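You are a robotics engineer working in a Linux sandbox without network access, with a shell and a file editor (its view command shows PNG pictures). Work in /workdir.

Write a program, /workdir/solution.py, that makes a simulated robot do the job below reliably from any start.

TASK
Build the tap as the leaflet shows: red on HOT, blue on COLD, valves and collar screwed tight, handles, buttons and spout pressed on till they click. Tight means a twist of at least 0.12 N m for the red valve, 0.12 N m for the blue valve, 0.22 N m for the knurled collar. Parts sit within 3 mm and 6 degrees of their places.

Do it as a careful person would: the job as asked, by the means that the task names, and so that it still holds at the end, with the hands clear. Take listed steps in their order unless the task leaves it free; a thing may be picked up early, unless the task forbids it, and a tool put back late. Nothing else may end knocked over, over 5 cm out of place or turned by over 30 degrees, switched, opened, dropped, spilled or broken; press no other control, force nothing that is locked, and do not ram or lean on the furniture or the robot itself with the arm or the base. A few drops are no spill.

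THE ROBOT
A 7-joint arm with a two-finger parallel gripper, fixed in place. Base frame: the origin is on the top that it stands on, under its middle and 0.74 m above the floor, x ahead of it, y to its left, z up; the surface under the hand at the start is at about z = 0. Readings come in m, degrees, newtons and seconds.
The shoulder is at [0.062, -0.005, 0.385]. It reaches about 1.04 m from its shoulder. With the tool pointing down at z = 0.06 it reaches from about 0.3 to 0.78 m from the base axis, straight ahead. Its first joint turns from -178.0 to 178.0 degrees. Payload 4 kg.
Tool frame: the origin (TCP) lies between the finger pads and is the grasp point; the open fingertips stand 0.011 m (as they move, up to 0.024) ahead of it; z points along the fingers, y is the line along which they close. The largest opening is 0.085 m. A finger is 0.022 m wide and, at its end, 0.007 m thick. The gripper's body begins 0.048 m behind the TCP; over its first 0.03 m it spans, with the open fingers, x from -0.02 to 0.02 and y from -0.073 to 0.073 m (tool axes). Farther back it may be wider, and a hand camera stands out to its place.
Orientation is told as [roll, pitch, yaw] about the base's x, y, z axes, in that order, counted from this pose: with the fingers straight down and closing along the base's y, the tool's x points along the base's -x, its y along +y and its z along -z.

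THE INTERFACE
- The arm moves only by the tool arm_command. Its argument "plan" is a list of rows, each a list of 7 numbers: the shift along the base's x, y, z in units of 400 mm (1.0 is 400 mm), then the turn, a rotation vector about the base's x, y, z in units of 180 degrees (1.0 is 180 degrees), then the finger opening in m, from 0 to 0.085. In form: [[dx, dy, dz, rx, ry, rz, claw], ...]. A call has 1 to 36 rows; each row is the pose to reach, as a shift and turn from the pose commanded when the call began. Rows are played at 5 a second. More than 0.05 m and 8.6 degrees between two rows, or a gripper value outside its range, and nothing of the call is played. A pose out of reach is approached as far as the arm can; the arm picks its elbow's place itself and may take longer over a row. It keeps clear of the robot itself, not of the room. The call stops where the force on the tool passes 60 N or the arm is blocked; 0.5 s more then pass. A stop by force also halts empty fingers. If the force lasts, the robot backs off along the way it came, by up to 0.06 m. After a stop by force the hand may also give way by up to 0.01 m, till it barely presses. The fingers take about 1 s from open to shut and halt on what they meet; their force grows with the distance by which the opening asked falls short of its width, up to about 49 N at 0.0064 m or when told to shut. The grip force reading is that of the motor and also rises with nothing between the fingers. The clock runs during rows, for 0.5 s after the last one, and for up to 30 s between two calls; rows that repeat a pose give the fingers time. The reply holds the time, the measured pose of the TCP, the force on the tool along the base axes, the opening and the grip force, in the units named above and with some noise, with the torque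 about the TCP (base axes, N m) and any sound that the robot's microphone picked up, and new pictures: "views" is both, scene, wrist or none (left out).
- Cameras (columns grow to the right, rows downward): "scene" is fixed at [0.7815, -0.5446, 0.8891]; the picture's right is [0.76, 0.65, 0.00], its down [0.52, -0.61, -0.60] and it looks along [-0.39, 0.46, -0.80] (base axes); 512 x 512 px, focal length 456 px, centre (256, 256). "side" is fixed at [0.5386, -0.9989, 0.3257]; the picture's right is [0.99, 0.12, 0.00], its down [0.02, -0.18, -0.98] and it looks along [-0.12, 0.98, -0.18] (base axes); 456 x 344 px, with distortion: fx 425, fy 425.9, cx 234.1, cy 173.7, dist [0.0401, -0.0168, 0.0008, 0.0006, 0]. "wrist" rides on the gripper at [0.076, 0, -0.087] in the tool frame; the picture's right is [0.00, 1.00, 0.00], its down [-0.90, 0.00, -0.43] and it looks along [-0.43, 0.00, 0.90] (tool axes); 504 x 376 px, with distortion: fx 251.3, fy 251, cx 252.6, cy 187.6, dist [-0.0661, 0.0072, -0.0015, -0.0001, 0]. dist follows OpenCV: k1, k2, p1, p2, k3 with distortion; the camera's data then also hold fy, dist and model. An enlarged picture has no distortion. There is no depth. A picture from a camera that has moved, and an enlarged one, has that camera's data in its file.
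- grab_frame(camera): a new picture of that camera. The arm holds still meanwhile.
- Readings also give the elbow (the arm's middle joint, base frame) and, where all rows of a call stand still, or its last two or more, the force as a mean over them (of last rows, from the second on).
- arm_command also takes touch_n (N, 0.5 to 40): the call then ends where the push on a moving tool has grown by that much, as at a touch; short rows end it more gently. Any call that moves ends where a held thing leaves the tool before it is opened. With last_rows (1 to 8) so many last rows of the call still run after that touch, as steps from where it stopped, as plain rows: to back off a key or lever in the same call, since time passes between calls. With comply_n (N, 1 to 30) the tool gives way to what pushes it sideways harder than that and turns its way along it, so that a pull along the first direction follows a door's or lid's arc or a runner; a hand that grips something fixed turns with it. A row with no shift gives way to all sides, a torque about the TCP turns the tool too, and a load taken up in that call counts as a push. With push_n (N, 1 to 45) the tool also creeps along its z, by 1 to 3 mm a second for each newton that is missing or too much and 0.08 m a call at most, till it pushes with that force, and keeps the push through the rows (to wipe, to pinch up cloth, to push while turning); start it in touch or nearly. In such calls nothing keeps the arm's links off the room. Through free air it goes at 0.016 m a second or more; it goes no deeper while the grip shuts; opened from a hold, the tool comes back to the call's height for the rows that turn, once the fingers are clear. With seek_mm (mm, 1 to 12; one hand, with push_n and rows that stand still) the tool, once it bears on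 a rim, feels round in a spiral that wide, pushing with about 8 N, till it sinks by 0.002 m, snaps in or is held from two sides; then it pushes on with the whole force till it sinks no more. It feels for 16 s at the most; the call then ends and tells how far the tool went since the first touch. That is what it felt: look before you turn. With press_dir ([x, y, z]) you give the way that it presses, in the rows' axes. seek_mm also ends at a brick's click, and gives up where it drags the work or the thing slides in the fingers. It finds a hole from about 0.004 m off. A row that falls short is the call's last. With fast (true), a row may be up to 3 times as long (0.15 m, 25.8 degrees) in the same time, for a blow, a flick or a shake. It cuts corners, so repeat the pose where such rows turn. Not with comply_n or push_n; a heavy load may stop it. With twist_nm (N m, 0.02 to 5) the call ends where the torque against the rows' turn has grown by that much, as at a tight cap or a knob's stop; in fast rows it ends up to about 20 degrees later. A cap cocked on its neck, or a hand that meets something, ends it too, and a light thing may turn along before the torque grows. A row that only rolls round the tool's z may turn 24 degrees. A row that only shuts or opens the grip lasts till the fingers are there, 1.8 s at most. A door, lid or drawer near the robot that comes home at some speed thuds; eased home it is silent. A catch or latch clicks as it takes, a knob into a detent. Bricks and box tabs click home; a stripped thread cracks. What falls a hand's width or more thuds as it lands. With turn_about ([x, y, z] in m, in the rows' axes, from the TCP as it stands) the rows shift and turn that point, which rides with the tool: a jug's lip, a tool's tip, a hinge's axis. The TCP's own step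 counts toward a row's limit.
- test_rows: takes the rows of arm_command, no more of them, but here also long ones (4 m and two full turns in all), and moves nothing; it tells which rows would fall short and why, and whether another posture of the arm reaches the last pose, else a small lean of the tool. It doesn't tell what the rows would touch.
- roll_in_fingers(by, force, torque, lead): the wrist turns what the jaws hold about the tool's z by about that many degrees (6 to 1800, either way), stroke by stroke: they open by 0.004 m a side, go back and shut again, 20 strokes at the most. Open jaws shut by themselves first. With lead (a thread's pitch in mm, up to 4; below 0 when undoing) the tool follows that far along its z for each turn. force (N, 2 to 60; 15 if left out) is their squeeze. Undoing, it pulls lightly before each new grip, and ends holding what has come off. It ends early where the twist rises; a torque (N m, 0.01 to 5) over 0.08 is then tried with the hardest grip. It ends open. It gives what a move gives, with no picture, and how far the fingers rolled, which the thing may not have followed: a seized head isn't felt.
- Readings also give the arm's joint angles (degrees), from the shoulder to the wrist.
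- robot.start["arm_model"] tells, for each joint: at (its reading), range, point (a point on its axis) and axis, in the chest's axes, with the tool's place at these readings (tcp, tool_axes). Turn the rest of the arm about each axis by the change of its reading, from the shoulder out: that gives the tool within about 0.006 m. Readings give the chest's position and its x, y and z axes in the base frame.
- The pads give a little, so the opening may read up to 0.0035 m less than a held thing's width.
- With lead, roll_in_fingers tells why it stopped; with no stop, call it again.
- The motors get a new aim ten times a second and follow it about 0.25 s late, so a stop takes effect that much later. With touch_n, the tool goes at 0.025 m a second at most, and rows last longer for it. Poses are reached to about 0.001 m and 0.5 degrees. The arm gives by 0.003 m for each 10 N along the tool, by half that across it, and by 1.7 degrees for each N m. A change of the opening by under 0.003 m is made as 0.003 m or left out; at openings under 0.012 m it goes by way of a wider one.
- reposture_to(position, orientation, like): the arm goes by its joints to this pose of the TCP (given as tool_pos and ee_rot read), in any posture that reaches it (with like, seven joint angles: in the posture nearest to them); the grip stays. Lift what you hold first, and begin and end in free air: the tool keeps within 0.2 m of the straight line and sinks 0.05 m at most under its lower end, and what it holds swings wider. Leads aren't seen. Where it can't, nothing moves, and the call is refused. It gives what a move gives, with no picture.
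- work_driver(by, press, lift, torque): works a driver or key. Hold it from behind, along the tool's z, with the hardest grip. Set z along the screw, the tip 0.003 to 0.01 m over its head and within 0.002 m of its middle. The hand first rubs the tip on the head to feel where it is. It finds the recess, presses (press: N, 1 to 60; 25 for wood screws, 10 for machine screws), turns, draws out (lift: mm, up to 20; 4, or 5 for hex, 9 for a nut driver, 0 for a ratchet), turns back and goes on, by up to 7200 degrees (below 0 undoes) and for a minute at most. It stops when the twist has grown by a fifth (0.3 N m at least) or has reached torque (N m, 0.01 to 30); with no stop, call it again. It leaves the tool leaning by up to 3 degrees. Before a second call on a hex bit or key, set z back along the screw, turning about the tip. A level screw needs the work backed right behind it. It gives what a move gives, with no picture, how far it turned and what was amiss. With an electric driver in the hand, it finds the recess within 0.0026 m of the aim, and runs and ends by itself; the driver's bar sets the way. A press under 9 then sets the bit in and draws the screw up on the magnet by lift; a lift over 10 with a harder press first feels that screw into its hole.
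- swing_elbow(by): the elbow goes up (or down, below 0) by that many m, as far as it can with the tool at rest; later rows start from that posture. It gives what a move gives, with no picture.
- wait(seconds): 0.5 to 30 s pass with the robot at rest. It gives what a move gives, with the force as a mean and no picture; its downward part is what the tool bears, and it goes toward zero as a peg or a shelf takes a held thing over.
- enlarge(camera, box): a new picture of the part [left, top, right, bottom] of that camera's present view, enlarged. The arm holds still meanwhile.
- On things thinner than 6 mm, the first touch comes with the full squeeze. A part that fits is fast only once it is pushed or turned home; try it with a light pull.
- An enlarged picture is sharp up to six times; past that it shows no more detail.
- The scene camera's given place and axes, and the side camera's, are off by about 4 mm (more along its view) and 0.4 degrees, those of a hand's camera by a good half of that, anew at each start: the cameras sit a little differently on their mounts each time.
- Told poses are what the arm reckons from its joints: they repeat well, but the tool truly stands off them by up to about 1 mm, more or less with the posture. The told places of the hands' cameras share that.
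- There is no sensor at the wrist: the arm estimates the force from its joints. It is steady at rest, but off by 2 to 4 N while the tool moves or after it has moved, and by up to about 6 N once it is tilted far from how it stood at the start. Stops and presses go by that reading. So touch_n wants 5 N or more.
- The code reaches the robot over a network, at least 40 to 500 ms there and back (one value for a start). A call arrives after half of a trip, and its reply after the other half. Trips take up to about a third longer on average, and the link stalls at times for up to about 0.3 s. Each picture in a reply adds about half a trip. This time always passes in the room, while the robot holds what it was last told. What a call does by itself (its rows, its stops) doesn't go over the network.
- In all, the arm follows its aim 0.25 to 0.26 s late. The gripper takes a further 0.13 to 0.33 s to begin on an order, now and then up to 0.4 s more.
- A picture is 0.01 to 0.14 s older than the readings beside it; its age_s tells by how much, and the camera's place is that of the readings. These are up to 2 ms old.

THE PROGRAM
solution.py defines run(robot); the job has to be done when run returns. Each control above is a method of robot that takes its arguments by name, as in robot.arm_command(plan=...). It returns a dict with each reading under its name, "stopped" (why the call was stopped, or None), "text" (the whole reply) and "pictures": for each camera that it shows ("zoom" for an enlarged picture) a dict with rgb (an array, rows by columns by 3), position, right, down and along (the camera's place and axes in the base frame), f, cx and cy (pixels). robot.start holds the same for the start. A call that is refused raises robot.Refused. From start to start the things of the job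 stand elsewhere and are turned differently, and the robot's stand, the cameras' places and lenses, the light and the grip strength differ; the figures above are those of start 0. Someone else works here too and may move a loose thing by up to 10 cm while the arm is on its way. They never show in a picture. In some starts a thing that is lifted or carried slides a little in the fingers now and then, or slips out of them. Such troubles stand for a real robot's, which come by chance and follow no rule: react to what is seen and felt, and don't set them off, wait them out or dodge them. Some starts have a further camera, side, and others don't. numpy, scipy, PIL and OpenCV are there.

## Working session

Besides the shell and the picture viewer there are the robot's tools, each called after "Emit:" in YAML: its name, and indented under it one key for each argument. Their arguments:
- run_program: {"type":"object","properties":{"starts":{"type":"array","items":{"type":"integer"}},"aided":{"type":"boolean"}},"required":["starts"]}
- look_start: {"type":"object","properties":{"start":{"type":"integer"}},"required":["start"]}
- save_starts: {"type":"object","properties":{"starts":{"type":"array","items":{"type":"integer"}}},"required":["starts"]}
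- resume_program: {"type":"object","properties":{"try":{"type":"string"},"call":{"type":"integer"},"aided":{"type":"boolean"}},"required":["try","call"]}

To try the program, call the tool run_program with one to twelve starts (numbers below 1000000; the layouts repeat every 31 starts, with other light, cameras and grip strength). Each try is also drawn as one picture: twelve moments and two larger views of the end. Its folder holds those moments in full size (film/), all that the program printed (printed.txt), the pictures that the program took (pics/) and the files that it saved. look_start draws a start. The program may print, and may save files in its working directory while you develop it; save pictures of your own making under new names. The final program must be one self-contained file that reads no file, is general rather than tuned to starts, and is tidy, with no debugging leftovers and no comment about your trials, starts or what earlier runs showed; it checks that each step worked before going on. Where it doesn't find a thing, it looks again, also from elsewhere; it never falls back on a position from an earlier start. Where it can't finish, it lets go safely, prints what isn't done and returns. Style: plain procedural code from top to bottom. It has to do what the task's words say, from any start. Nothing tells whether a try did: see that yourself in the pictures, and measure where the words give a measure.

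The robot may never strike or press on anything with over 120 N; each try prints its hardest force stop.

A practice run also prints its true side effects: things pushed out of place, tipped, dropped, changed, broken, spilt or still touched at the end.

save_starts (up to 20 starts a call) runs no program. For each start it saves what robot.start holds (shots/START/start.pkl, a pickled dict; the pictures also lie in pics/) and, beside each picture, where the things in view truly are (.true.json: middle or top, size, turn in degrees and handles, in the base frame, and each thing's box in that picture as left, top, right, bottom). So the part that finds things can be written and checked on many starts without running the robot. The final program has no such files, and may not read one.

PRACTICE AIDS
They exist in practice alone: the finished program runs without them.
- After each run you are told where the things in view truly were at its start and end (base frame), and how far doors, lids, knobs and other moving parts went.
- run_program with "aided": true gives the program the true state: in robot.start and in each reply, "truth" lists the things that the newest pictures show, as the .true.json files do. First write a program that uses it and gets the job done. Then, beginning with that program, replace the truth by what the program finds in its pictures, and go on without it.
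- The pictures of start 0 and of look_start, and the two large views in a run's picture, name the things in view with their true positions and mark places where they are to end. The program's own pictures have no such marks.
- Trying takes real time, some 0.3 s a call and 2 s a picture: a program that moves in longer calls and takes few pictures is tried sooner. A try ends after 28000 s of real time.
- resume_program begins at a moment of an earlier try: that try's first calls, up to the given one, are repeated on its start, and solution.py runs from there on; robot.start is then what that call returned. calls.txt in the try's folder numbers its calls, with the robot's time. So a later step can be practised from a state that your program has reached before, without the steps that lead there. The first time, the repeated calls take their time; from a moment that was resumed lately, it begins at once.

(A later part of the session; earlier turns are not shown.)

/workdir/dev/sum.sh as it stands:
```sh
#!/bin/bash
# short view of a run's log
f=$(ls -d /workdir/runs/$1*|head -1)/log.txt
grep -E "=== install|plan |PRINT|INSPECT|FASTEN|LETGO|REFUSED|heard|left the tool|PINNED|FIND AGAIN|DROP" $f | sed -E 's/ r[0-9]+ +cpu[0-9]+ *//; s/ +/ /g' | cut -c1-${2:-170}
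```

Emit:
run_program:
  starts: [4,9,10,11]
  aided: true

```text
start 4: the program ran to its end; ended at 1038 s after 397 calls; force stops 0; side effects: none; picture: runs/032_start4/film.png
truly, at the start (base frame, m): valve shroud middle [0.816, 0.265, 0.01], turned 31.0 degrees; valve shroud middle [0.653, 0.102, 0.01], turned -90.0 degrees; white spout liner middle [0.652, 0.184, 0.016], turned 130.0 degrees; red valve middle [0.427, 0.281, 0.012], turned -57.0 degrees; red cross handle middle [0.419, -0.047, 0.011], turned 30.0 degrees; red index button middle [0.335, 0.053, 0.008], turned 81.0 degrees; blue valve middle [0.296, 0.317, 0.012], turned 145.0 degrees; blue cross handle middle [0.672, -0.022, 0.011], turned 94.0 degrees; blue index button middle [0.73, 0.159, 0.008], turned -39.0 degrees; knurled collar middle [0.727, 0.382, 0.012], turned 113.0 degrees; swan neck spout middle [0.15, 0.207, 0.081], turned 0.0 degrees; leaflet middle [0.336, 0.513, 0.133], turned 15.0 degrees
truly, at the end (base frame, m): valve shroud middle [0.31, 0.21, 0.08], turned 153.0 degrees; valve shroud middle [0.49, 0.21, 0.08], turned -67.0 degrees; white spout liner middle [0.4, 0.21, 0.076], turned 94.0 degrees; red valve middle [0.31, 0.21, 0.078], turned -179.0 degrees; red cross handle middle [0.31, 0.21, 0.104], turned 90.0 degrees; red index button middle [0.31, 0.21, 0.118], turned 178.0 degrees; blue valve middle [0.49, 0.21, 0.078], turned 165.0 degrees; blue cross handle middle [0.49, 0.21, 0.104], turned 90.0 degrees; blue index button middle [0.49, 0.21, 0.118], turned 0.0 degrees; knurled collar middle [0.4, 0.21, 0.083], turned 177.0 degrees; swan neck spout middle [0.4, 0.16, 0.131], turned 1.0 degrees; leaflet middle [0.336, 0.513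, 0.133], turned 15.0 degrees
The tap is built.
real 853

start 9: the program ran to its end; ended at 1080 s after 424 calls; force stops 0; side effects: none; picture: runs/032_start9/film.png
truly, at the start (base frame, m): valve shroud middle [0.833, -0.137, 0.01], turned -23.0 degrees; valve shroud middle [0.462, -0.22, 0.01], turned 141.0 degrees; white spout liner middle [0.386, 0.232, 0.016], turned 152.0 degrees; red valve middle [0.452, 0.09, 0.012], turned -152.0 degrees; red cross handle middle [0.495, -0.438, 0.011], turned 17.0 degrees; red index button middle [0.656, -0.265, 0.008], turned 95.0 degrees; blue valve middle [0.442, -0.148, 0.012], turned 41.0 degrees; blue cross handle middle [0.751, -0.366, 0.011], turned 79.0 degrees; blue index button middle [0.542, -0.21, 0.008], turned -55.0 degrees; knurled collar middle [0.318, -0.17, 0.012], turned 85.0 degrees; swan neck spout middle [0.323, 0.111, 0.081], turned -45.0 degrees; leaflet middle [0.719, 0.138, 0.133], turned -41.0 degrees
truly, at the end (base frame, m): valve shroud middle [0.438, -0.001, 0.08], turned 53.0 degrees; valve shroud middle [0.566, -0.128, 0.08], turned 146.0 degrees; white spout liner middle [0.502, -0.063, 0.076], turned 141.0 degrees; red valve middle [0.438, 0.0, 0.078], turned 152.0 degrees; red cross handle middle [0.438, 0.0, 0.104], turned 45.0 degrees; red index button middle [0.438, 0.0, 0.118], turned 133.0 degrees; blue valve middle [0.566, -0.127, 0.078], turned 31.0 degrees; blue cross handle middle [0.566, -0.127, 0.104], turned 135.0 degrees; blue index button middle [0.566, -0.127, 0.118], turned -46.0 degrees; knurled collar middle [0.502, -0.064, 0.083], turned 121.0 degrees; swan neck spout middle [0.466, -0.098, 0.131], turned -46.0 degrees; leaflet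 middle [0.719, 0.138, 0.133], turned -41.0 degrees
red valve on HOT: it is not where it was
red valve on HOT: it is not on its column
spout: it does not sit right
The tap is built.
real 847

start 10: the program ran to its end; ended at 565 s after 197 calls; force stops 0; side effects: none; picture: runs/032_start10/film.png
truly, at the start (base frame, m): valve shroud middle [0.201, -0.229, 0.01], turned -110.0 degrees; valve shroud middle [0.563, -0.458, 0.01], turned -59.0 degrees; white spout liner middle [0.629, -0.242, 0.016], turned -103.0 degrees; red valve middle [0.774, -0.255, 0.012], turned -94.0 degrees; red cross handle middle [0.71, -0.073, 0.011], turned 41.0 degrees; red index button middle [0.852, -0.136, 0.008], turned -54.0 degrees; blue valve middle [0.695, -0.205, 0.012], turned -121.0 degrees; blue cross handle middle [0.541, -0.087, 0.011], turned -74.0 degrees; blue index button middle [0.337, 0.077, 0.008], turned -81.0 degrees; knurled collar middle [0.402, -0.02, 0.012], turned 98.0 degrees; swan neck spout middle [0.738, -0.465, 0.081], turned 135.0 degrees
truly, at the end (base frame, m): valve shroud middle [0.201, -0.229, 0.01], turned -110.0 degrees; valve shroud middle [0.623, -0.354, 0.08], turned -52.0 degrees; white spout liner middle [0.629, -0.242, 0.016], turned -103.0 degrees; red valve middle [0.622, -0.354, 0.078], turned -30.0 degrees; red cross handle middle [0.71, -0.073, 0.011], turned 41.0 degrees; red index button middle [0.852, -0.136, 0.008], turned -54.0 degrees; blue valve middle [0.495, -0.226, 0.078], turned -61.0 degrees; blue cross handle middle [0.541, -0.087, 0.011], turned -74.0 degrees; blue index button middle [0.337, 0.077, 0.008], turned -81.0 degrees; knurled collar middle [0.402, -0.02, 0.012],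 turned 98.0 degrees; swan neck spout middle [0.738, -0.465, 0.081], turned 135.0 degrees; leaflet middle [0.346, -0.461, 0.133], turned 131.0 degrees
shroud on HOT: the fingers did not close on it
shroud on HOT: it is not where it was
shroud on COLD: there is no clear way for the arm
shroud on COLD: there is no clear way for the arm
shroud on COLD: there is no clear way for the arm
shroud on COLD: there is no clear way for the arm
shroud on COLD: there is no clear way for the arm
shroud on COLD: there is no clear way for the arm
shroud on COLD: there is no clear way for the arm
shroud on COLD: there is no clear way for the arm
shroud on COLD: there is no clear way for the arm
shroud on COLD: there is no clear way for the arm
shroud on COLD: there is no clear way for the arm
shroud on COLD: there is no clear way for the arm
shroud on COLD: there is no clear way for the arm
shroud on COLD: there is no clear way for the arm
shroud on COLD: there is no clear way for the arm
shroud on COLD: there is no clear way for the arm
shroud on COLD: there is no clear way for the arm
shroud on COLD: there is no clear way for the arm
shroud on COLD: there is no clear way for the arm
shroud on COLD: there is no clear way for the arm
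shroud on COLD: there is no clear way for the arm
shroud on COLD: there is no clear way for the arm
shroud on COLD: there is no clear way for the arm
shroud on COLD: there is no clear way for the arm
Not done: shroud on COLD, red handle on HOT, blue handle on COLD, red button on HOT, blue button on COLD, liner, collar, spout
real 458

start 11: the program ran to its end; ended at 184 s after 179 calls; force stops 0; side effects: none; picture: runs/032_start11/film.png
truly, at the start (base frame, m): valve shroud middle [0.543, 0.353, 0.01], turned -100.0 degrees; valve shroud middle [0.442, 0.245, 0.01], turned 32.0 degrees; white spout liner middle [0.327, -0.116, 0.016], turned -67.0 degrees; red valve middle [0.262, 0.069, 0.012], turned -176.0 degrees; red cross handle middle [0.693, 0.313, 0.011], turned 153.0 degrees; red index button middle [0.715, 0.174, 0.008], turned -55.0 degrees; blue valve middle [0.659, 0.077, 0.012], turned 35.0 degrees; blue cross handle middle [0.89, 0.431, 0.011], turned 20.0 degrees; blue index button middle [0.56, 0.083, 0.008], turned -107.0 degrees; knurled collar middle [0.859, 0.229, 0.012], turned 13.0 degrees; swan neck spout middle [0.349, 0.005, 0.081], turned 45.0 degrees
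truly, at the end (base frame, m): valve shroud middle [0.543, 0.353, 0.01], turned -100.0 degrees; valve shroud middle [0.442, 0.245, 0.01], turned 32.0 degrees; white spout liner middle [0.327, -0.116, 0.016], turned -67.0 degrees; red valve middle [0.224, 0.069, 0.012], turned -178.0 degrees; red cross handle middle [0.693, 0.313, 0.011], turned 153.0 degrees; red index button middle [0.715, 0.174, 0.008], turned -55.0 degrees; blue valve middle [0.659, 0.077, 0.012], turned 35.0 degrees; blue cross handle middle [0.89, 0.431, 0.011], turned 20.0 degrees; blue index button middle [0.56, 0.083, 0.008], turned -107.0 degrees; knurled collar middle [0.859, 0.229, 0.012], turned 13.0 degrees; swan neck spout middle [0.349, 0.005, 0.081], turned 45.0 degrees; leaflet middle [0.291, 0.368, 0.133], turned 54.0 degrees
red valve on HOT: there is no clear way for the arm
red valve on HOT: there is no clear way for the arm
red valve on HOT: there is no clear way for the arm
red valve on HOT: there is no clear way for the arm
red valve on HOT: there is no clear way for the arm
red valve on HOT: there is no clear way for the arm
red valve on HOT: there is no clear way for the arm
red valve on HOT: there is no clear way for the arm
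red valve on HOT: there is no clear way for the arm
red valve on HOT: there is no clear way for the arm
red valve on HOT: there is no clear way for the arm
red valve on HOT: there is no clear way for the arm
red valve on HOT: there is no clear way for the arm
red valve on HOT: there is no clear way for the arm
red valve on HOT: there is no clear way for the arm
red valve on HOT: there is no clear way for the arm
red valve on HOT: there is no clear way for the arm
red valve on HOT: there is no clear way for the arm
red valve on HOT: there is no clear way for the arm
red valve on HOT: there is no clear way for the arm
red valve on HOT: there is no clear way for the arm
red valve on HOT: there is no clear way for the arm
red valve on HOT: there is no clear way for the arm
red valve on HOT: there is no clear way for the arm
Not done: red valve on HOT, blue valve on COLD, shroud on HOT, shroud on COLD, red handle on HOT, blue handle on COLD, red button on HOT, blue button on COLD, liner, collar, spout
real 194
```

```bash
cd /workdir; dev/sum.sh 032_start10 | head -60; echo; dev/sum.sh 032_start11 | head -20; ls runs/032_start10 | grep state; ls runs/032_start11 | grep state
```

```text
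[ 53 c49 ] === install red valve on HOT
[ 53 c49 ] plan red valve on HOT tool (-144.1 -190.3 29.6 | yaw -139.3 tilt 15.0) camup 0.26 width 0.0188 open 0.0348 J [-21. 75. 0. 36. -5. 55. 19.] detour
[ 88 c65 ] LETGO red valve on HOT (205.2 -252.7 11.6 | yaw -169.5 tilt 89.4)
[ 108 c74 ] PINNED red valve on HOT (array([ 199.8, -225.1, 12.3]), '(204.8 -252.7 12.3 | yaw -169.7 tilt 90.0)') TRUE red valve [ 199.6 -225.1 12.8] yaw -170 tilt 90
[ 108 c74 ] plan red valve on HOT tool (197.6 -212.5 27.9 | yaw -79.6 tilt 30.0) camup 0.50 width 0.0277 open 0.0437 J [-17. 52. 0. 108. -73. 30. 140.] 
[ 121 c79 ] plan red valve on HOT tool (195.2 -197.0 28.8 | yaw -79.6 tilt 30.0) camup 0.50 width 0.0078 open 0.0238 J [-19. 51. 0. 109. -72. 30. 142.] 
[ 155 c97 ] LETGO red valve on HOT (-89.5 0.8 54.7 | yaw -165.1 tilt 0.2)
[ 166 c105] INSPECT red valve on HOT (-89.8 -0.3 55.8 | yaw -165.5 tilt 0.4)
[ 281 c112] FASTEN red valve on HOT True (-89.8 -0.3 51.5 | yaw -165.5 tilt 0.4)
[ 284 c115] INSPECT red valve on HOT (-90.1 0.1 50.6 | yaw -165.1 tilt 0.2)
[ 284 c115] === install blue valve on COLD
[ 284 c115] plan blue valve on COLD tool (-25.2 -153.9 28.5 | yaw 14.8 tilt 30.0) camup -0.50 width 0.0277 open 0.0437 J [ -13. 56. 0. 94. -101. -9. -94.] 
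[ 320 c133] LETGO blue valve on COLD (90.1 -0.0 55.3 | yaw 164.8 tilt 0.1)
[ 332 c141] INSPECT blue valve on COLD (90.0 -0.2 54.5 | yaw 163.9 tilt 0.3)
[ 456 c148] FASTEN blue valve on COLD True (90.0 -0.2 50.6 | yaw 163.9 tilt 0.3)
[ 458 c151] INSPECT blue valve on COLD (90.0 0.2 50.9 | yaw 164.3 tilt 0.4)
[ 458 c151] === install shroud on HOT
[ 458 c151] plan shroud on HOT tool (-117.4 113.9 28.5 | yaw 152.2 tilt 15.0) camup 0.26 width 0.037 open 0.053 J [-38. 62. 0. 68. 15. 39. -45.] 
[ 479 c163] PRINT shroud on HOT: the fingers did not close on it
[ 479 c163] plan shroud on HOT tool (-117.3 114.3 27.0 | yaw 155.4 tilt 15.0) camup 0.26 width 0.037 open 0.053 J [-39. 61. 0. 69. 13. 37. -41.] 
[ 480 c165] PRINT shroud on HOT: it is not where it was
[ 483 c167] FIND AGAIN shroud on HOT
[ 496 c175] PINNED shroud on HOT (array([-72.9, 90. , 10.2]), '(-72.9 90.0 0.2 | yaw -39.1 tilt 0.4)') TRUE valve shroud [-72.8 89.2 10.9] yaw -194 tilt 0
[ 496 c175] plan shroud on HOT tool (-72.2 94.6 27.7 | yaw -99.1 tilt 15.0) camup 0.26 width 0.037 open 0.053 J [-47. 63. 0. 66. -19. 51. 96.] 
[ 526 c190] LETGO shroud on HOT (-90.6 -0.1 70.4 | yaw -29.7 tilt 0.1)
[ 531 c194] INSPECT shroud on HOT (-90.9 -0.0 69.6 | yaw -29.6 tilt 0.2)
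[ 531 c194] FASTEN shroud on HOT True (-90.9 -0.0 69.6 | yaw -29.6 tilt 0.2)
[ 533 c196] INSPECT shroud on HOT (-90.8 -0.3 70.1 | yaw -29.5 tilt 0.2)
[ 533 c196] === install shroud on COLD
[ 533 c196] plan shroud on COLD tool (300.9 220.3 29.0 | yaw 68.6 tilt 30.0) camup -0.50 width 0.037 open 0.053 J [-92. 48. 0. 134. -67. 29. 4.] 
[ 533 c196] PRINT shroud on COLD: there is no clear way for the arm
[ 533 c196] plan shroud on COLD tool (300.9 220.3 29.0 | yaw 68.6 tilt 30.0) camup -0.50 width 0.037 open 0.053 J [-92. 48. 0. 134. -67. 29. 4.] 
[ 533 c196] PRINT shroud on COLD: there is no clear way for the arm
[ 533 c196] plan shroud on COLD tool (300.9 220.3 29.0 | yaw 68.6 tilt 30.0) camup -0.50 width 0.037 open 0.053 J [-92. 48. 0. 134. -67. 29. 4.] 
[ 533 c196] PRINT shroud on COLD: there is no clear way for the arm
[ 533 c196] plan shroud on COLD tool (300.9 220.3 29.0 | yaw 68.6 tilt 30.0) camup -0.50 width 0.037 open 0.053 J [-92. 48. 0. 134. -67. 29. 4.] 
[ 533 c196] PRINT shroud on COLD: there is no clear way for the arm
[ 533 c196] plan shroud on COLD tool (300.9 220.3 29.0 | yaw 68.6 tilt 30.0) camup -0.50 width 0.037 open 0.053 J [-92. 48. 0. 134. -67. 29. 4.] 
[ 533 c196] PRINT shroud on COLD: there is no clear way for the arm
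[ 533 c196] plan shroud on COLD tool (300.9 220.3 29.0 | yaw 68.6 tilt 30.0) camup -0.50 width 0.037 open 0.053 J [-92. 48. 0. 134. -67. 29. 4.] 
[ 533 c196] PRINT shroud on COLD: there is no clear way for the arm
[ 533 c196] plan shroud on COLD tool (300.9 220.3 29.0 | yaw 68.6 tilt 30.0) camup -0.50 width 0.037 open 0.053 J [-92. 48. 0. 134. -67. 29. 4.] 
[ 533 c196] PRINT shroud on COLD: there is no clear way for the arm
[ 533 c196] plan shroud on COLD tool (300.9 220.3 29.0 | yaw 68.6 tilt 30.0) camup -0.50 width 0.037 open 0.053 J [-92. 48. 0. 134. -67. 29. 4.] 
[ 533 c196] PRINT shroud on COLD: there is no clear way for the arm
[ 533 c196] plan shroud on COLD tool (300.9 220.3 29.0 | yaw 68.6 tilt 30.0) camup -0.50 width 0.037 open 0.053 J [-92. 48. 0. 134. -67. 29. 4.] 
[ 533 c196] PRINT shroud on COLD: there is no clear way for the arm
[ 533 c196] plan shroud on COLD tool (300.9 220.3 29.0 | yaw 68.6 tilt 30.0) camup -0.50 width 0.037 open 0.053 J [-92. 48. 0. 134. -67. 29. 4.] 
[ 533 c196] PRINT shroud on COLD: there is no clear way for the arm
[ 533 c196] plan shroud on COLD tool (300.9 220.3 29.0 | yaw 68.6 tilt 30.0) camup -0.50 width 0.037 open 0.053 J [-92. 48. 0. 134. -67. 29. 4.] 
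[ 533 c196] PRINT shroud on COLD: there is no clear way for the arm
[ 533 c196] plan shroud on COLD tool (300.9 220.3 29.0 | yaw 68.6 tilt 30.0) camup -0.50 width 0.037 open 0.053 J [-92. 48. 0. 134. -67. 29. 4.] 
[ 533 c196] PRINT shroud on COLD: there is no clear way for the arm
[ 533 c196] plan shroud on COLD tool (300.9 220.3 29.0 | yaw 68.6 tilt 30.0) camup -0.50 width 0.037 open 0.053 J [-92. 48. 0. 134. -67. 29. 4.] 
[ 533 c196] PRINT shroud on COLD: there is no clear way for the arm
[ 533 c196] plan shroud on COLD tool (300.9 220.3 29.0 | yaw 68.6 tilt 30.0) camup -0.50 width 0.037 open 0.053 J [-92. 48. 0. 134. -67. 29. 4.] 
[ 533 c196] PRINT shroud on COLD: there is no clear way for the arm
[ 533 c196] plan shroud on COLD tool (300.9 220.3 29.0 | yaw 68.6 tilt 30.0) camup -0.50 width 0.037 open 0.053 J [-92. 48. 0. 134. -67. 29. 4.] 
[ 533 c196] PRINT shroud on COLD: there is no clear way for the arm
[ 533 c196] plan shroud on COLD tool (300.9 220.3 29.0 | yaw 68.6 tilt 30.0) camup -0.50 width 0.037 open 0.053 J [-92. 48. 0. 134. -67. 29. 4.] 

[ 47 c47 ] === install red valve on HOT
[ 47 c47 ] plan red valve on HOT NO GRIP
[ 80 c63 ] PRINT red valve on HOT: there is no clear way for the arm
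[ 82 c64 ] FIND AGAIN red valve on HOT
[ 84 c68 ] PRINT red valve on HOT: there is no clear way for the arm
[ 87 c69 ] FIND AGAIN red valve on HOT
[ 89 c73 ] PRINT red valve on HOT: there is no clear way for the arm
[ 91 c74 ] FIND AGAIN red valve on HOT
[ 93 c78 ] PRINT red valve on HOT: there is no clear way for the arm
[ 96 c79 ] FIND AGAIN red valve on HOT
[ 98 c83 ] PRINT red valve on HOT: there is no clear way for the arm
[ 101 c84 ] FIND AGAIN red valve on HOT
[ 103 c88 ] PRINT red valve on HOT: there is no clear way for the arm
[ 105 c89 ] FIND AGAIN red valve on HOT
[ 107 c93 ] PRINT red valve on HOT: there is no clear way for the arm
[ 109 c94 ] FIND AGAIN red valve on HOT
[ 112 c98 ] PRINT red valve on HOT: there is no clear way for the arm
[ 114 c99 ] FIND AGAIN red valve on HOT
[ 116 c103] PRINT red valve on HOT: there is no clear way for the arm
[ 118 c104] FIND AGAIN red valve on HOT
state_00_c49.pkl
state_01_c115.pkl
state_02_c151.pkl
state_03_c196.pkl
state_end_c197.pkl
state_lost_c167.pkl
state_pin_c169.pkl
state_pin_c67.pkl
state_00_c47.pkl
state_end_c179.pkl
state_lost_c104.pkl
state_lost_c109.pkl
state_lost_c114.pkl
state_lost_c119.pkl
state_lost_c124.pkl
state_lost_c129.pkl
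state_lost_c134.pkl
state_lost_c139.pkl
state_lost_c144.pkl
state_lost_c149.pkl
state_lost_c154.pkl
state_lost_c159.pkl
state_lost_c164.pkl
state_lost_c169.pkl
state_lost_c174.pkl
state_lost_c64.pkl
state_lost_c69.pkl
state_lost_c74.pkl
state_lost_c79.pkl
state_lost_c84.pkl
state_lost_c89.pkl
state_lost_c94.pkl
state_lost_c99.pkl
state_pin_c101.pkl
state_pin_c106.pkl
state_pin_c111.pkl
state_pin_c116.pkl
state_pin_c121.pkl
state_pin_c126.pkl
state_pin_c131.pkl
state_pin_c136.pkl
state_pin_c141.pkl
state_pin_c146.pkl
state_pin_c151.pkl
state_pin_c156.pkl
state_pin_c161.pkl
state_pin_c166.pkl
state_pin_c171.pkl
state_pin_c176.pkl
state_pin_c55.pkl
state_pin_c66.pkl
state_pin_c71.pkl
state_pin_c76.pkl
state_pin_c81.pkl
state_pin_c86.pkl
state_pin_c91.pkl
state_pin_c96.pkl
```

View /workdir/runs/032_start10/film.png

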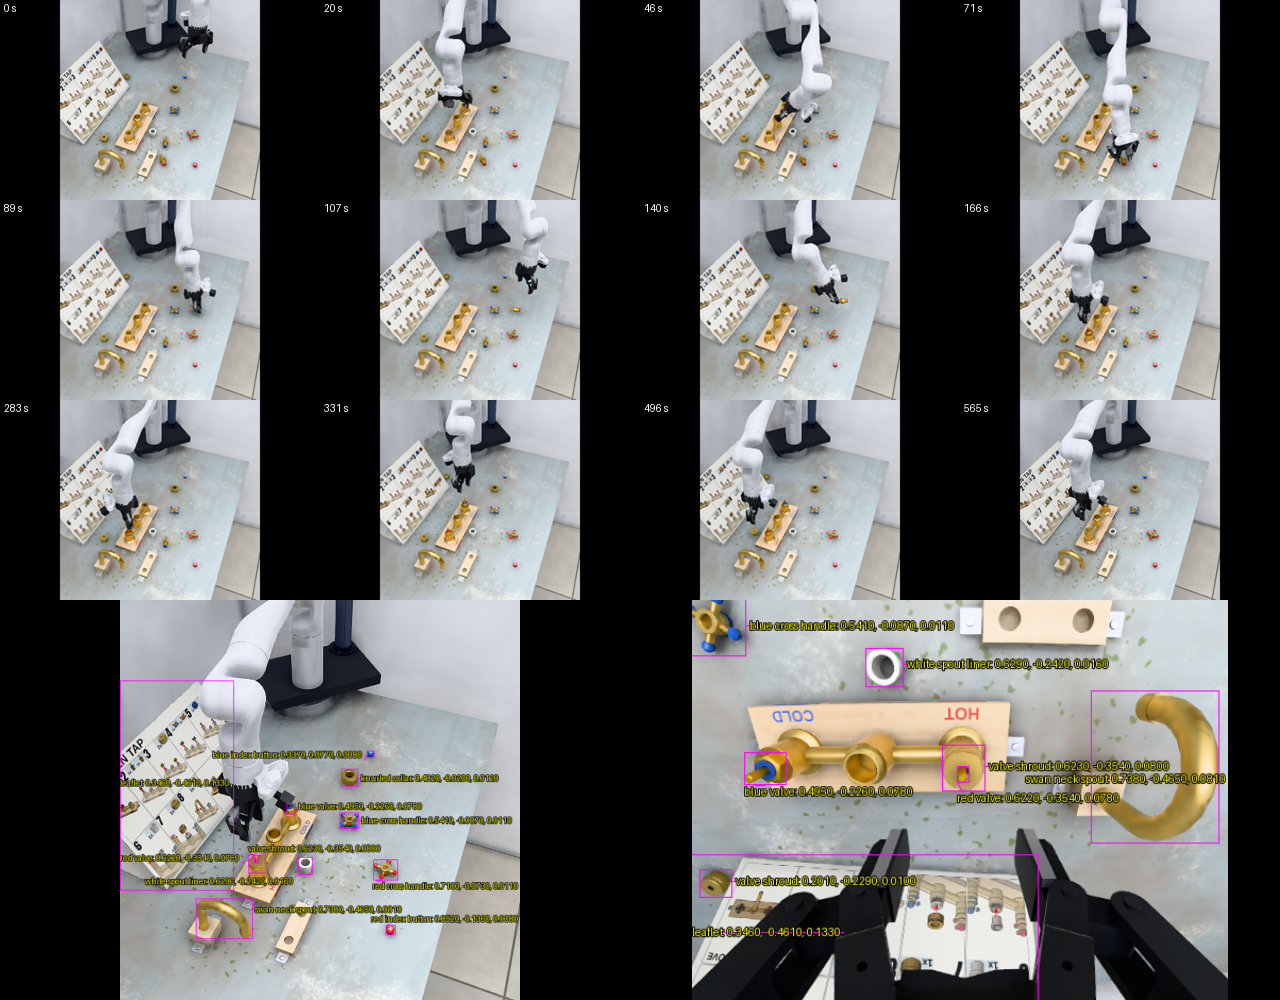

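View /workdir/runs/032_start11/film.png

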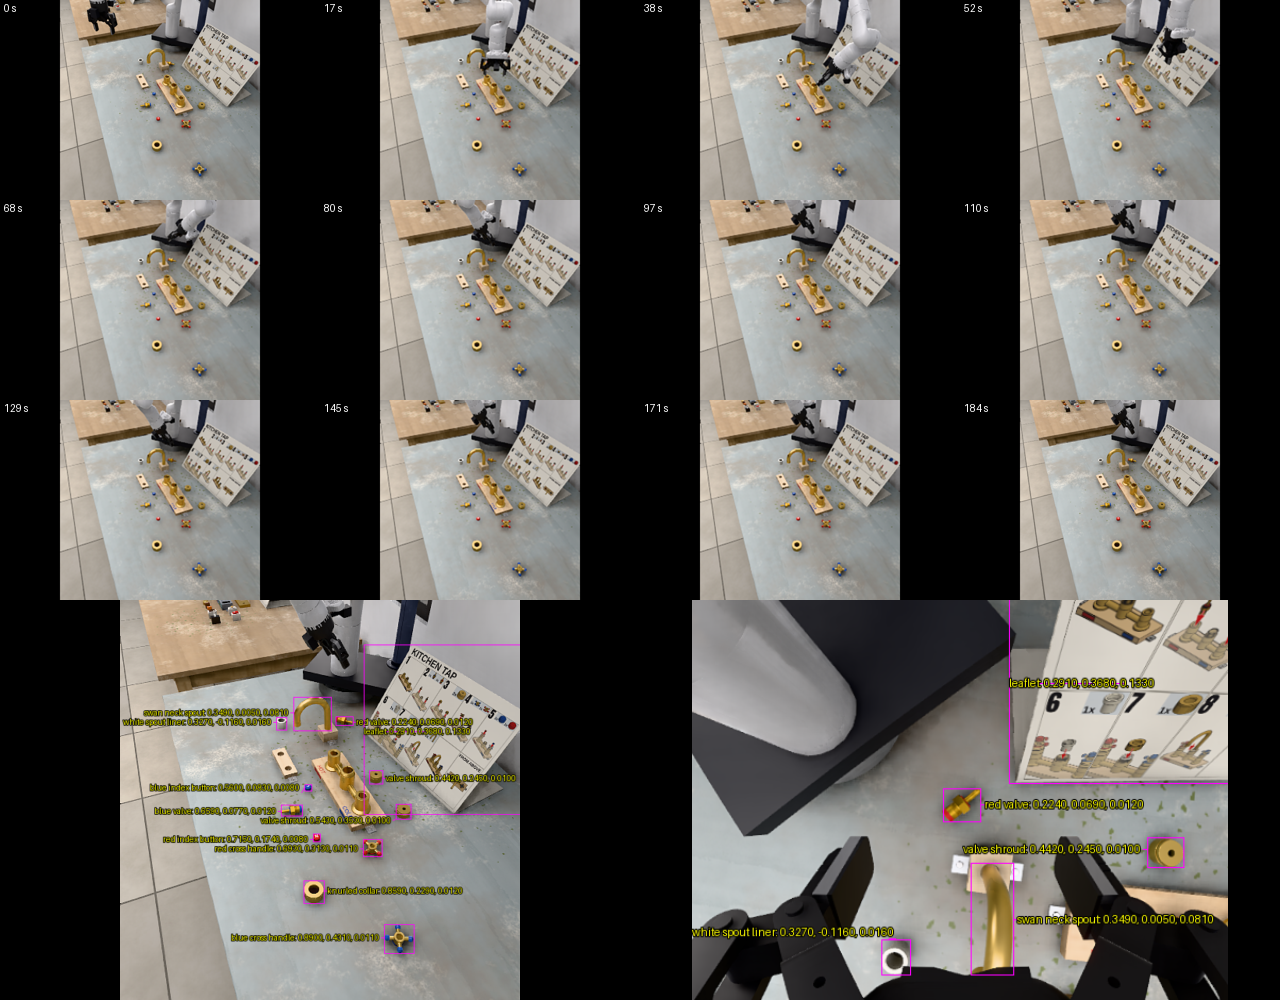

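```bash
cd /workdir; cat dev/L2.py dev/mock.py dev/p7.py dev/p8.py; ls shots
```

```text
import glob,json,sys,os,pickle,re,time
sys.path.insert(0,'/workdir/dev')
src=''.join(open(f).read() for f in sorted(glob.glob('/workdir/src/[a-y]_*.py')))
open('/tmp/all.py','w').write(src); exec(compile(src,'/tmp/all.py','exec'))
from PIL import Image
np.set_printoptions(precision=4,suppress=True,linewidth=200)
NOARM=block((0,1),(0,1),(-900,-899),PLAIN)
def rundir(r): return glob.glob('/workdir/runs/'+r+'*')[0]
def loadp(f):
    p=json.load(open(f.replace('.png','.json'))); p['rgb']=np.array(Image.open(f).convert('RGB')); return p
def load_state(r,tag=''):
    f=sorted(glob.glob(rundir(r)+'/state_'+tag+'*'))[0]
    vars(now).update(pickle.load(open(f,'rb')))
    fresh={t.name:t for t in (*new_fixtures(),*new_parts())}
    for t in now.things:
        for k,v in vars(fresh[t.name]).items():
            if k not in ('pose','done','last_seen'): setattr(t,k,v)
def V(r,n,cam=None):
    calls=[int(l.split()[0]) for l in open(rundir(r)+'/calls.txt') if 'enlarge' in l]
    p=loadp(sorted(glob.glob(rundir(r)+'/pics/*_zoom.png'),key=lambda f:int(os.path.basename(f).split('_')[0]))[calls.index(n)])
    cam=cam or ('scene' if p['rgb'].shape[0]==512 else 'wrist')
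    c=now.cameras[cam]; v=new_view(p,camera_pose(p)@c.fix,c.grey,NOARM); v.camera=cam; return v
def thing(name): return [t for t in now.things if name in t.name][0]
def overlay(view,meshes,k=1,sp=3,cover=None):
    im=cv2.resize(view.rgb,None,fx=k,fy=k,interpolation=cv2.INTER_CUBIC)
    for m in meshes:
        pts,n=contour(view,m,sp,cover)
        if len(pts)==0: continue
        uv=pixels(view,pts); o,w=edge_offsets(view,uv,n,1.0)
        for (u,v),ww in zip(uv*k,w):
            cv2.circle(im,(int((u-.5)*16),int((v-.5)*16)),8,(0,255,0) if ww>0.4 else (255,0,255),-1,cv2.LINE_AA,4)
    return im
def montage(ims,out='/tmp/a.png',cols=3,labels=None):
    h=max(i.shape[0] for i in ims); w=max(i.shape[1] for i in ims)
    rows=(len(ims)+cols-1)//cols
    M=np.zeros((rows*h,cols*w,3),np.uint8)
    for k,i in enumerate(ims):
        if labels is not None:
            i=np.ascontiguousarray(i).copy(); cv2.putText(i,str(labels[k]),(4,16),0,0.5,(0,0,0),3); cv2.putText(i,str(labels[k]),(4,16),0,0.5,(255,255,0),1)
        M[(k//cols)*h:(k//cols)*h+i.shape[0],(k%cols)*w:(k%cols)*w+i.shape[1]]=i
    Image.fromarray(M).save(out)
def P(pose):
    pose=inverse(now.tap.pose)@pose
    return '(%.1f %.1f %.1f | yaw %.1f tilt %.1f)' % (*(pose[:3, 3] / MM), heading(pose[:, 0]), angle_between(pose[:3, 2], Z))
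def likes(r,word):
    out=[]
    for l in open(glob.glob(rundir(r)+'/log.txt')[0] if glob.glob(rundir(r)+'/log.txt') else rundir(r)+'/printed.txt'):
        m=re.search(r' c(\d+) .* like (\w+) (.*?) ([\d.]+) \(',l)
        if m and word in m[3]: out.append((int(m[1]),m[2],m[3],float(m[4])))
    return out
exec(open('/workdir/dev/L2.py').read())
TR=[]
def command(control, aim=None, **k):
    if control=='reposture_to':
        for j in np.linspace(now.joints,np.array(k['like']),6): TR.append(tool_pose(j)[:3,3])
        now.joints=np.array(k['like'])
    else:
        ps=postures(aim)
        if ps: now.joints=min(ps,key=lambda p:joint_span(p,now.joints))
        TR.append(aim[:3,3])
    now.tool=now.aim=aim; now.stop=None
def carry_part(part, verbose=True):
    """returns True when on the tap"""
    t=time.time()
    g=plan_pick(part)
    if not g:
        d=plan_drag(part)
        if not d: raise Mishap('no drag')
        now.width=now.opening=0; travel(lifted(d[0],LIFT),d[1])
        print('%-20s plan %4.1fs DRAG'%(part.name,time.time()-t),'%.0f/%.1f'%(angle_between(d[0][:3,2],-Z),d[0][2,0]),np.round(inverse(now.tap.pose)[:3,:3]@d[2]/MM)); part.pose=shift(d[2])@part.pose; return False
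    T=part.pose@inverse(g.hold); tp=time.time()-t
    now.width=now.opening=g.opening
    travel(lifted(T,LIFT),g.joints)
    now.held,now.hold,now.width,now.held_width=part,g.hold,g.width,g.width
    tg=(part.detour,LIFT) if part.detour else seats(part)
    c,put=choose_put(part,g.hold,g.width,*tg,g.joints,obstacles(part)); T2=put.target@inverse(g.hold)
    TR.clear(); t=time.time()
    try: travel(lifted(T2,put.rise),put.joints)
    finally: now.held=None
    tr=np.array(TR)
    if verbose: print('%-20s plan %4.1fs route %.1fs'%(part.name,tp,time.time()-t),'DETOUR %s'%P(put.target) if part.detour else '', 'pick %.0f/%.1f w%.0f'%(angle_between(T[:3,2],-Z),T[2,0],g.width/MM),'put %.0f/%.1f cost %.1f'%(angle_between(T2[:3,2],-Z),T2[2,0],c),'top %.0f end %.0f len %.0f'%(tr[:,2].max()/MM,tr[-1,2]/MM,norm(np.diff(tr,axis=0)).sum()/MM),flush=True)
    part.pose=put.target
    return not part.detour
if __name__=='__main__' and 'mock' in sys.argv[0]:
  for r in sys.argv[1:]:
    load_state(r); print('==',r)
    for part in now.parts:
        try:
            for _ in range(3):
                if carry_part(part): break
        except Mishap as e: print(part.name,e)
        part.pose=seats(part)[0][0]@shift(0,0,part.home-part.landing); part.done=True
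exec(open('/workdir/dev/L2.py').read())
def which(tool,boxes,pts,lim=0.003):
    local=carry(inverse(tool),pts); out=[]
    for i,(lo,hi) in enumerate(boxes):
        d=norm(np.maximum(np.maximum(lo-local,local-hi),0)); j=d.argmin()
        if d[j]<lim: out.append((i,float(round(d[j]/MM,1)),np.round(carry(inverse(now.tap.pose),pts[j])/MM).astype(int).tolist()))
    return out
for f in sys.argv[2:]:
    vars(now).update(pickle.load(open(f,'rb'))); part=thing(sys.argv[1]); print('==',f,P(part.pose),np.round(carry(inverse(now.tap.pose),centre_of(part))/MM))
    for t in known_things(part):
        d=norm(carry(t.pose,t.points)-centre_of(part)).min()
        if d<0.08: print('   near',t.name,round(d/MM),np.round(carry(inverse(now.tap.pose),centre_of(t))/MM))
    others=obstacles(part); n=0
    for extra,tool,place in grips(part,part.pose):
        if extra>place.cost: continue
        n+=1
        if n>14: break
        c,j=awkwardness(tool,LIFT,now.joints); J=j if j is not None else now.joints
        print('  w%.0f %.0f/%.1f awk %.1f head %.1f'%(place.width/MM,angle_between(tool[:3,2],-Z),tool[2,0],c,headroom(tool,arm_boxes(J,place.width))/MM),which(tool,arm_boxes(J,place.width+.006),others))
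exec(open('/workdir/dev/p7.py').read().split('for f in')[0])
for f in sys.argv[2:]:
    vars(now).update(pickle.load(open(f,'rb'))); part=thing(sys.argv[1]); now.held=part
    c,put=choose_put(part,now.hold,now.width,*seats(part),now.joints,obstacles(part)); goal=lifted(put.target@inverse(now.hold),put.rise)
    pts=obstacles()
    print(f,np.round(now.joints),np.round(put.joints))
    for nm,pose,j in (('start',now.tool,now.joints),('goal',goal,put.joints)):
        print(nm,'top',swing_top(j,j,pts),'head',headroom(pose,present_boxes(j)),which(pose,present_boxes(j),pts,0.02))
        for p,a in ways_out(pose,j,pts): print('   out',np.round(p[:3,3]-pose[:3,3],2),swing_top(a,a,pts),which(p,present_boxes(a),pts,0.02))
0
1
10
11
12
13
14
15
2
3
4
5
6
7
8
9
```

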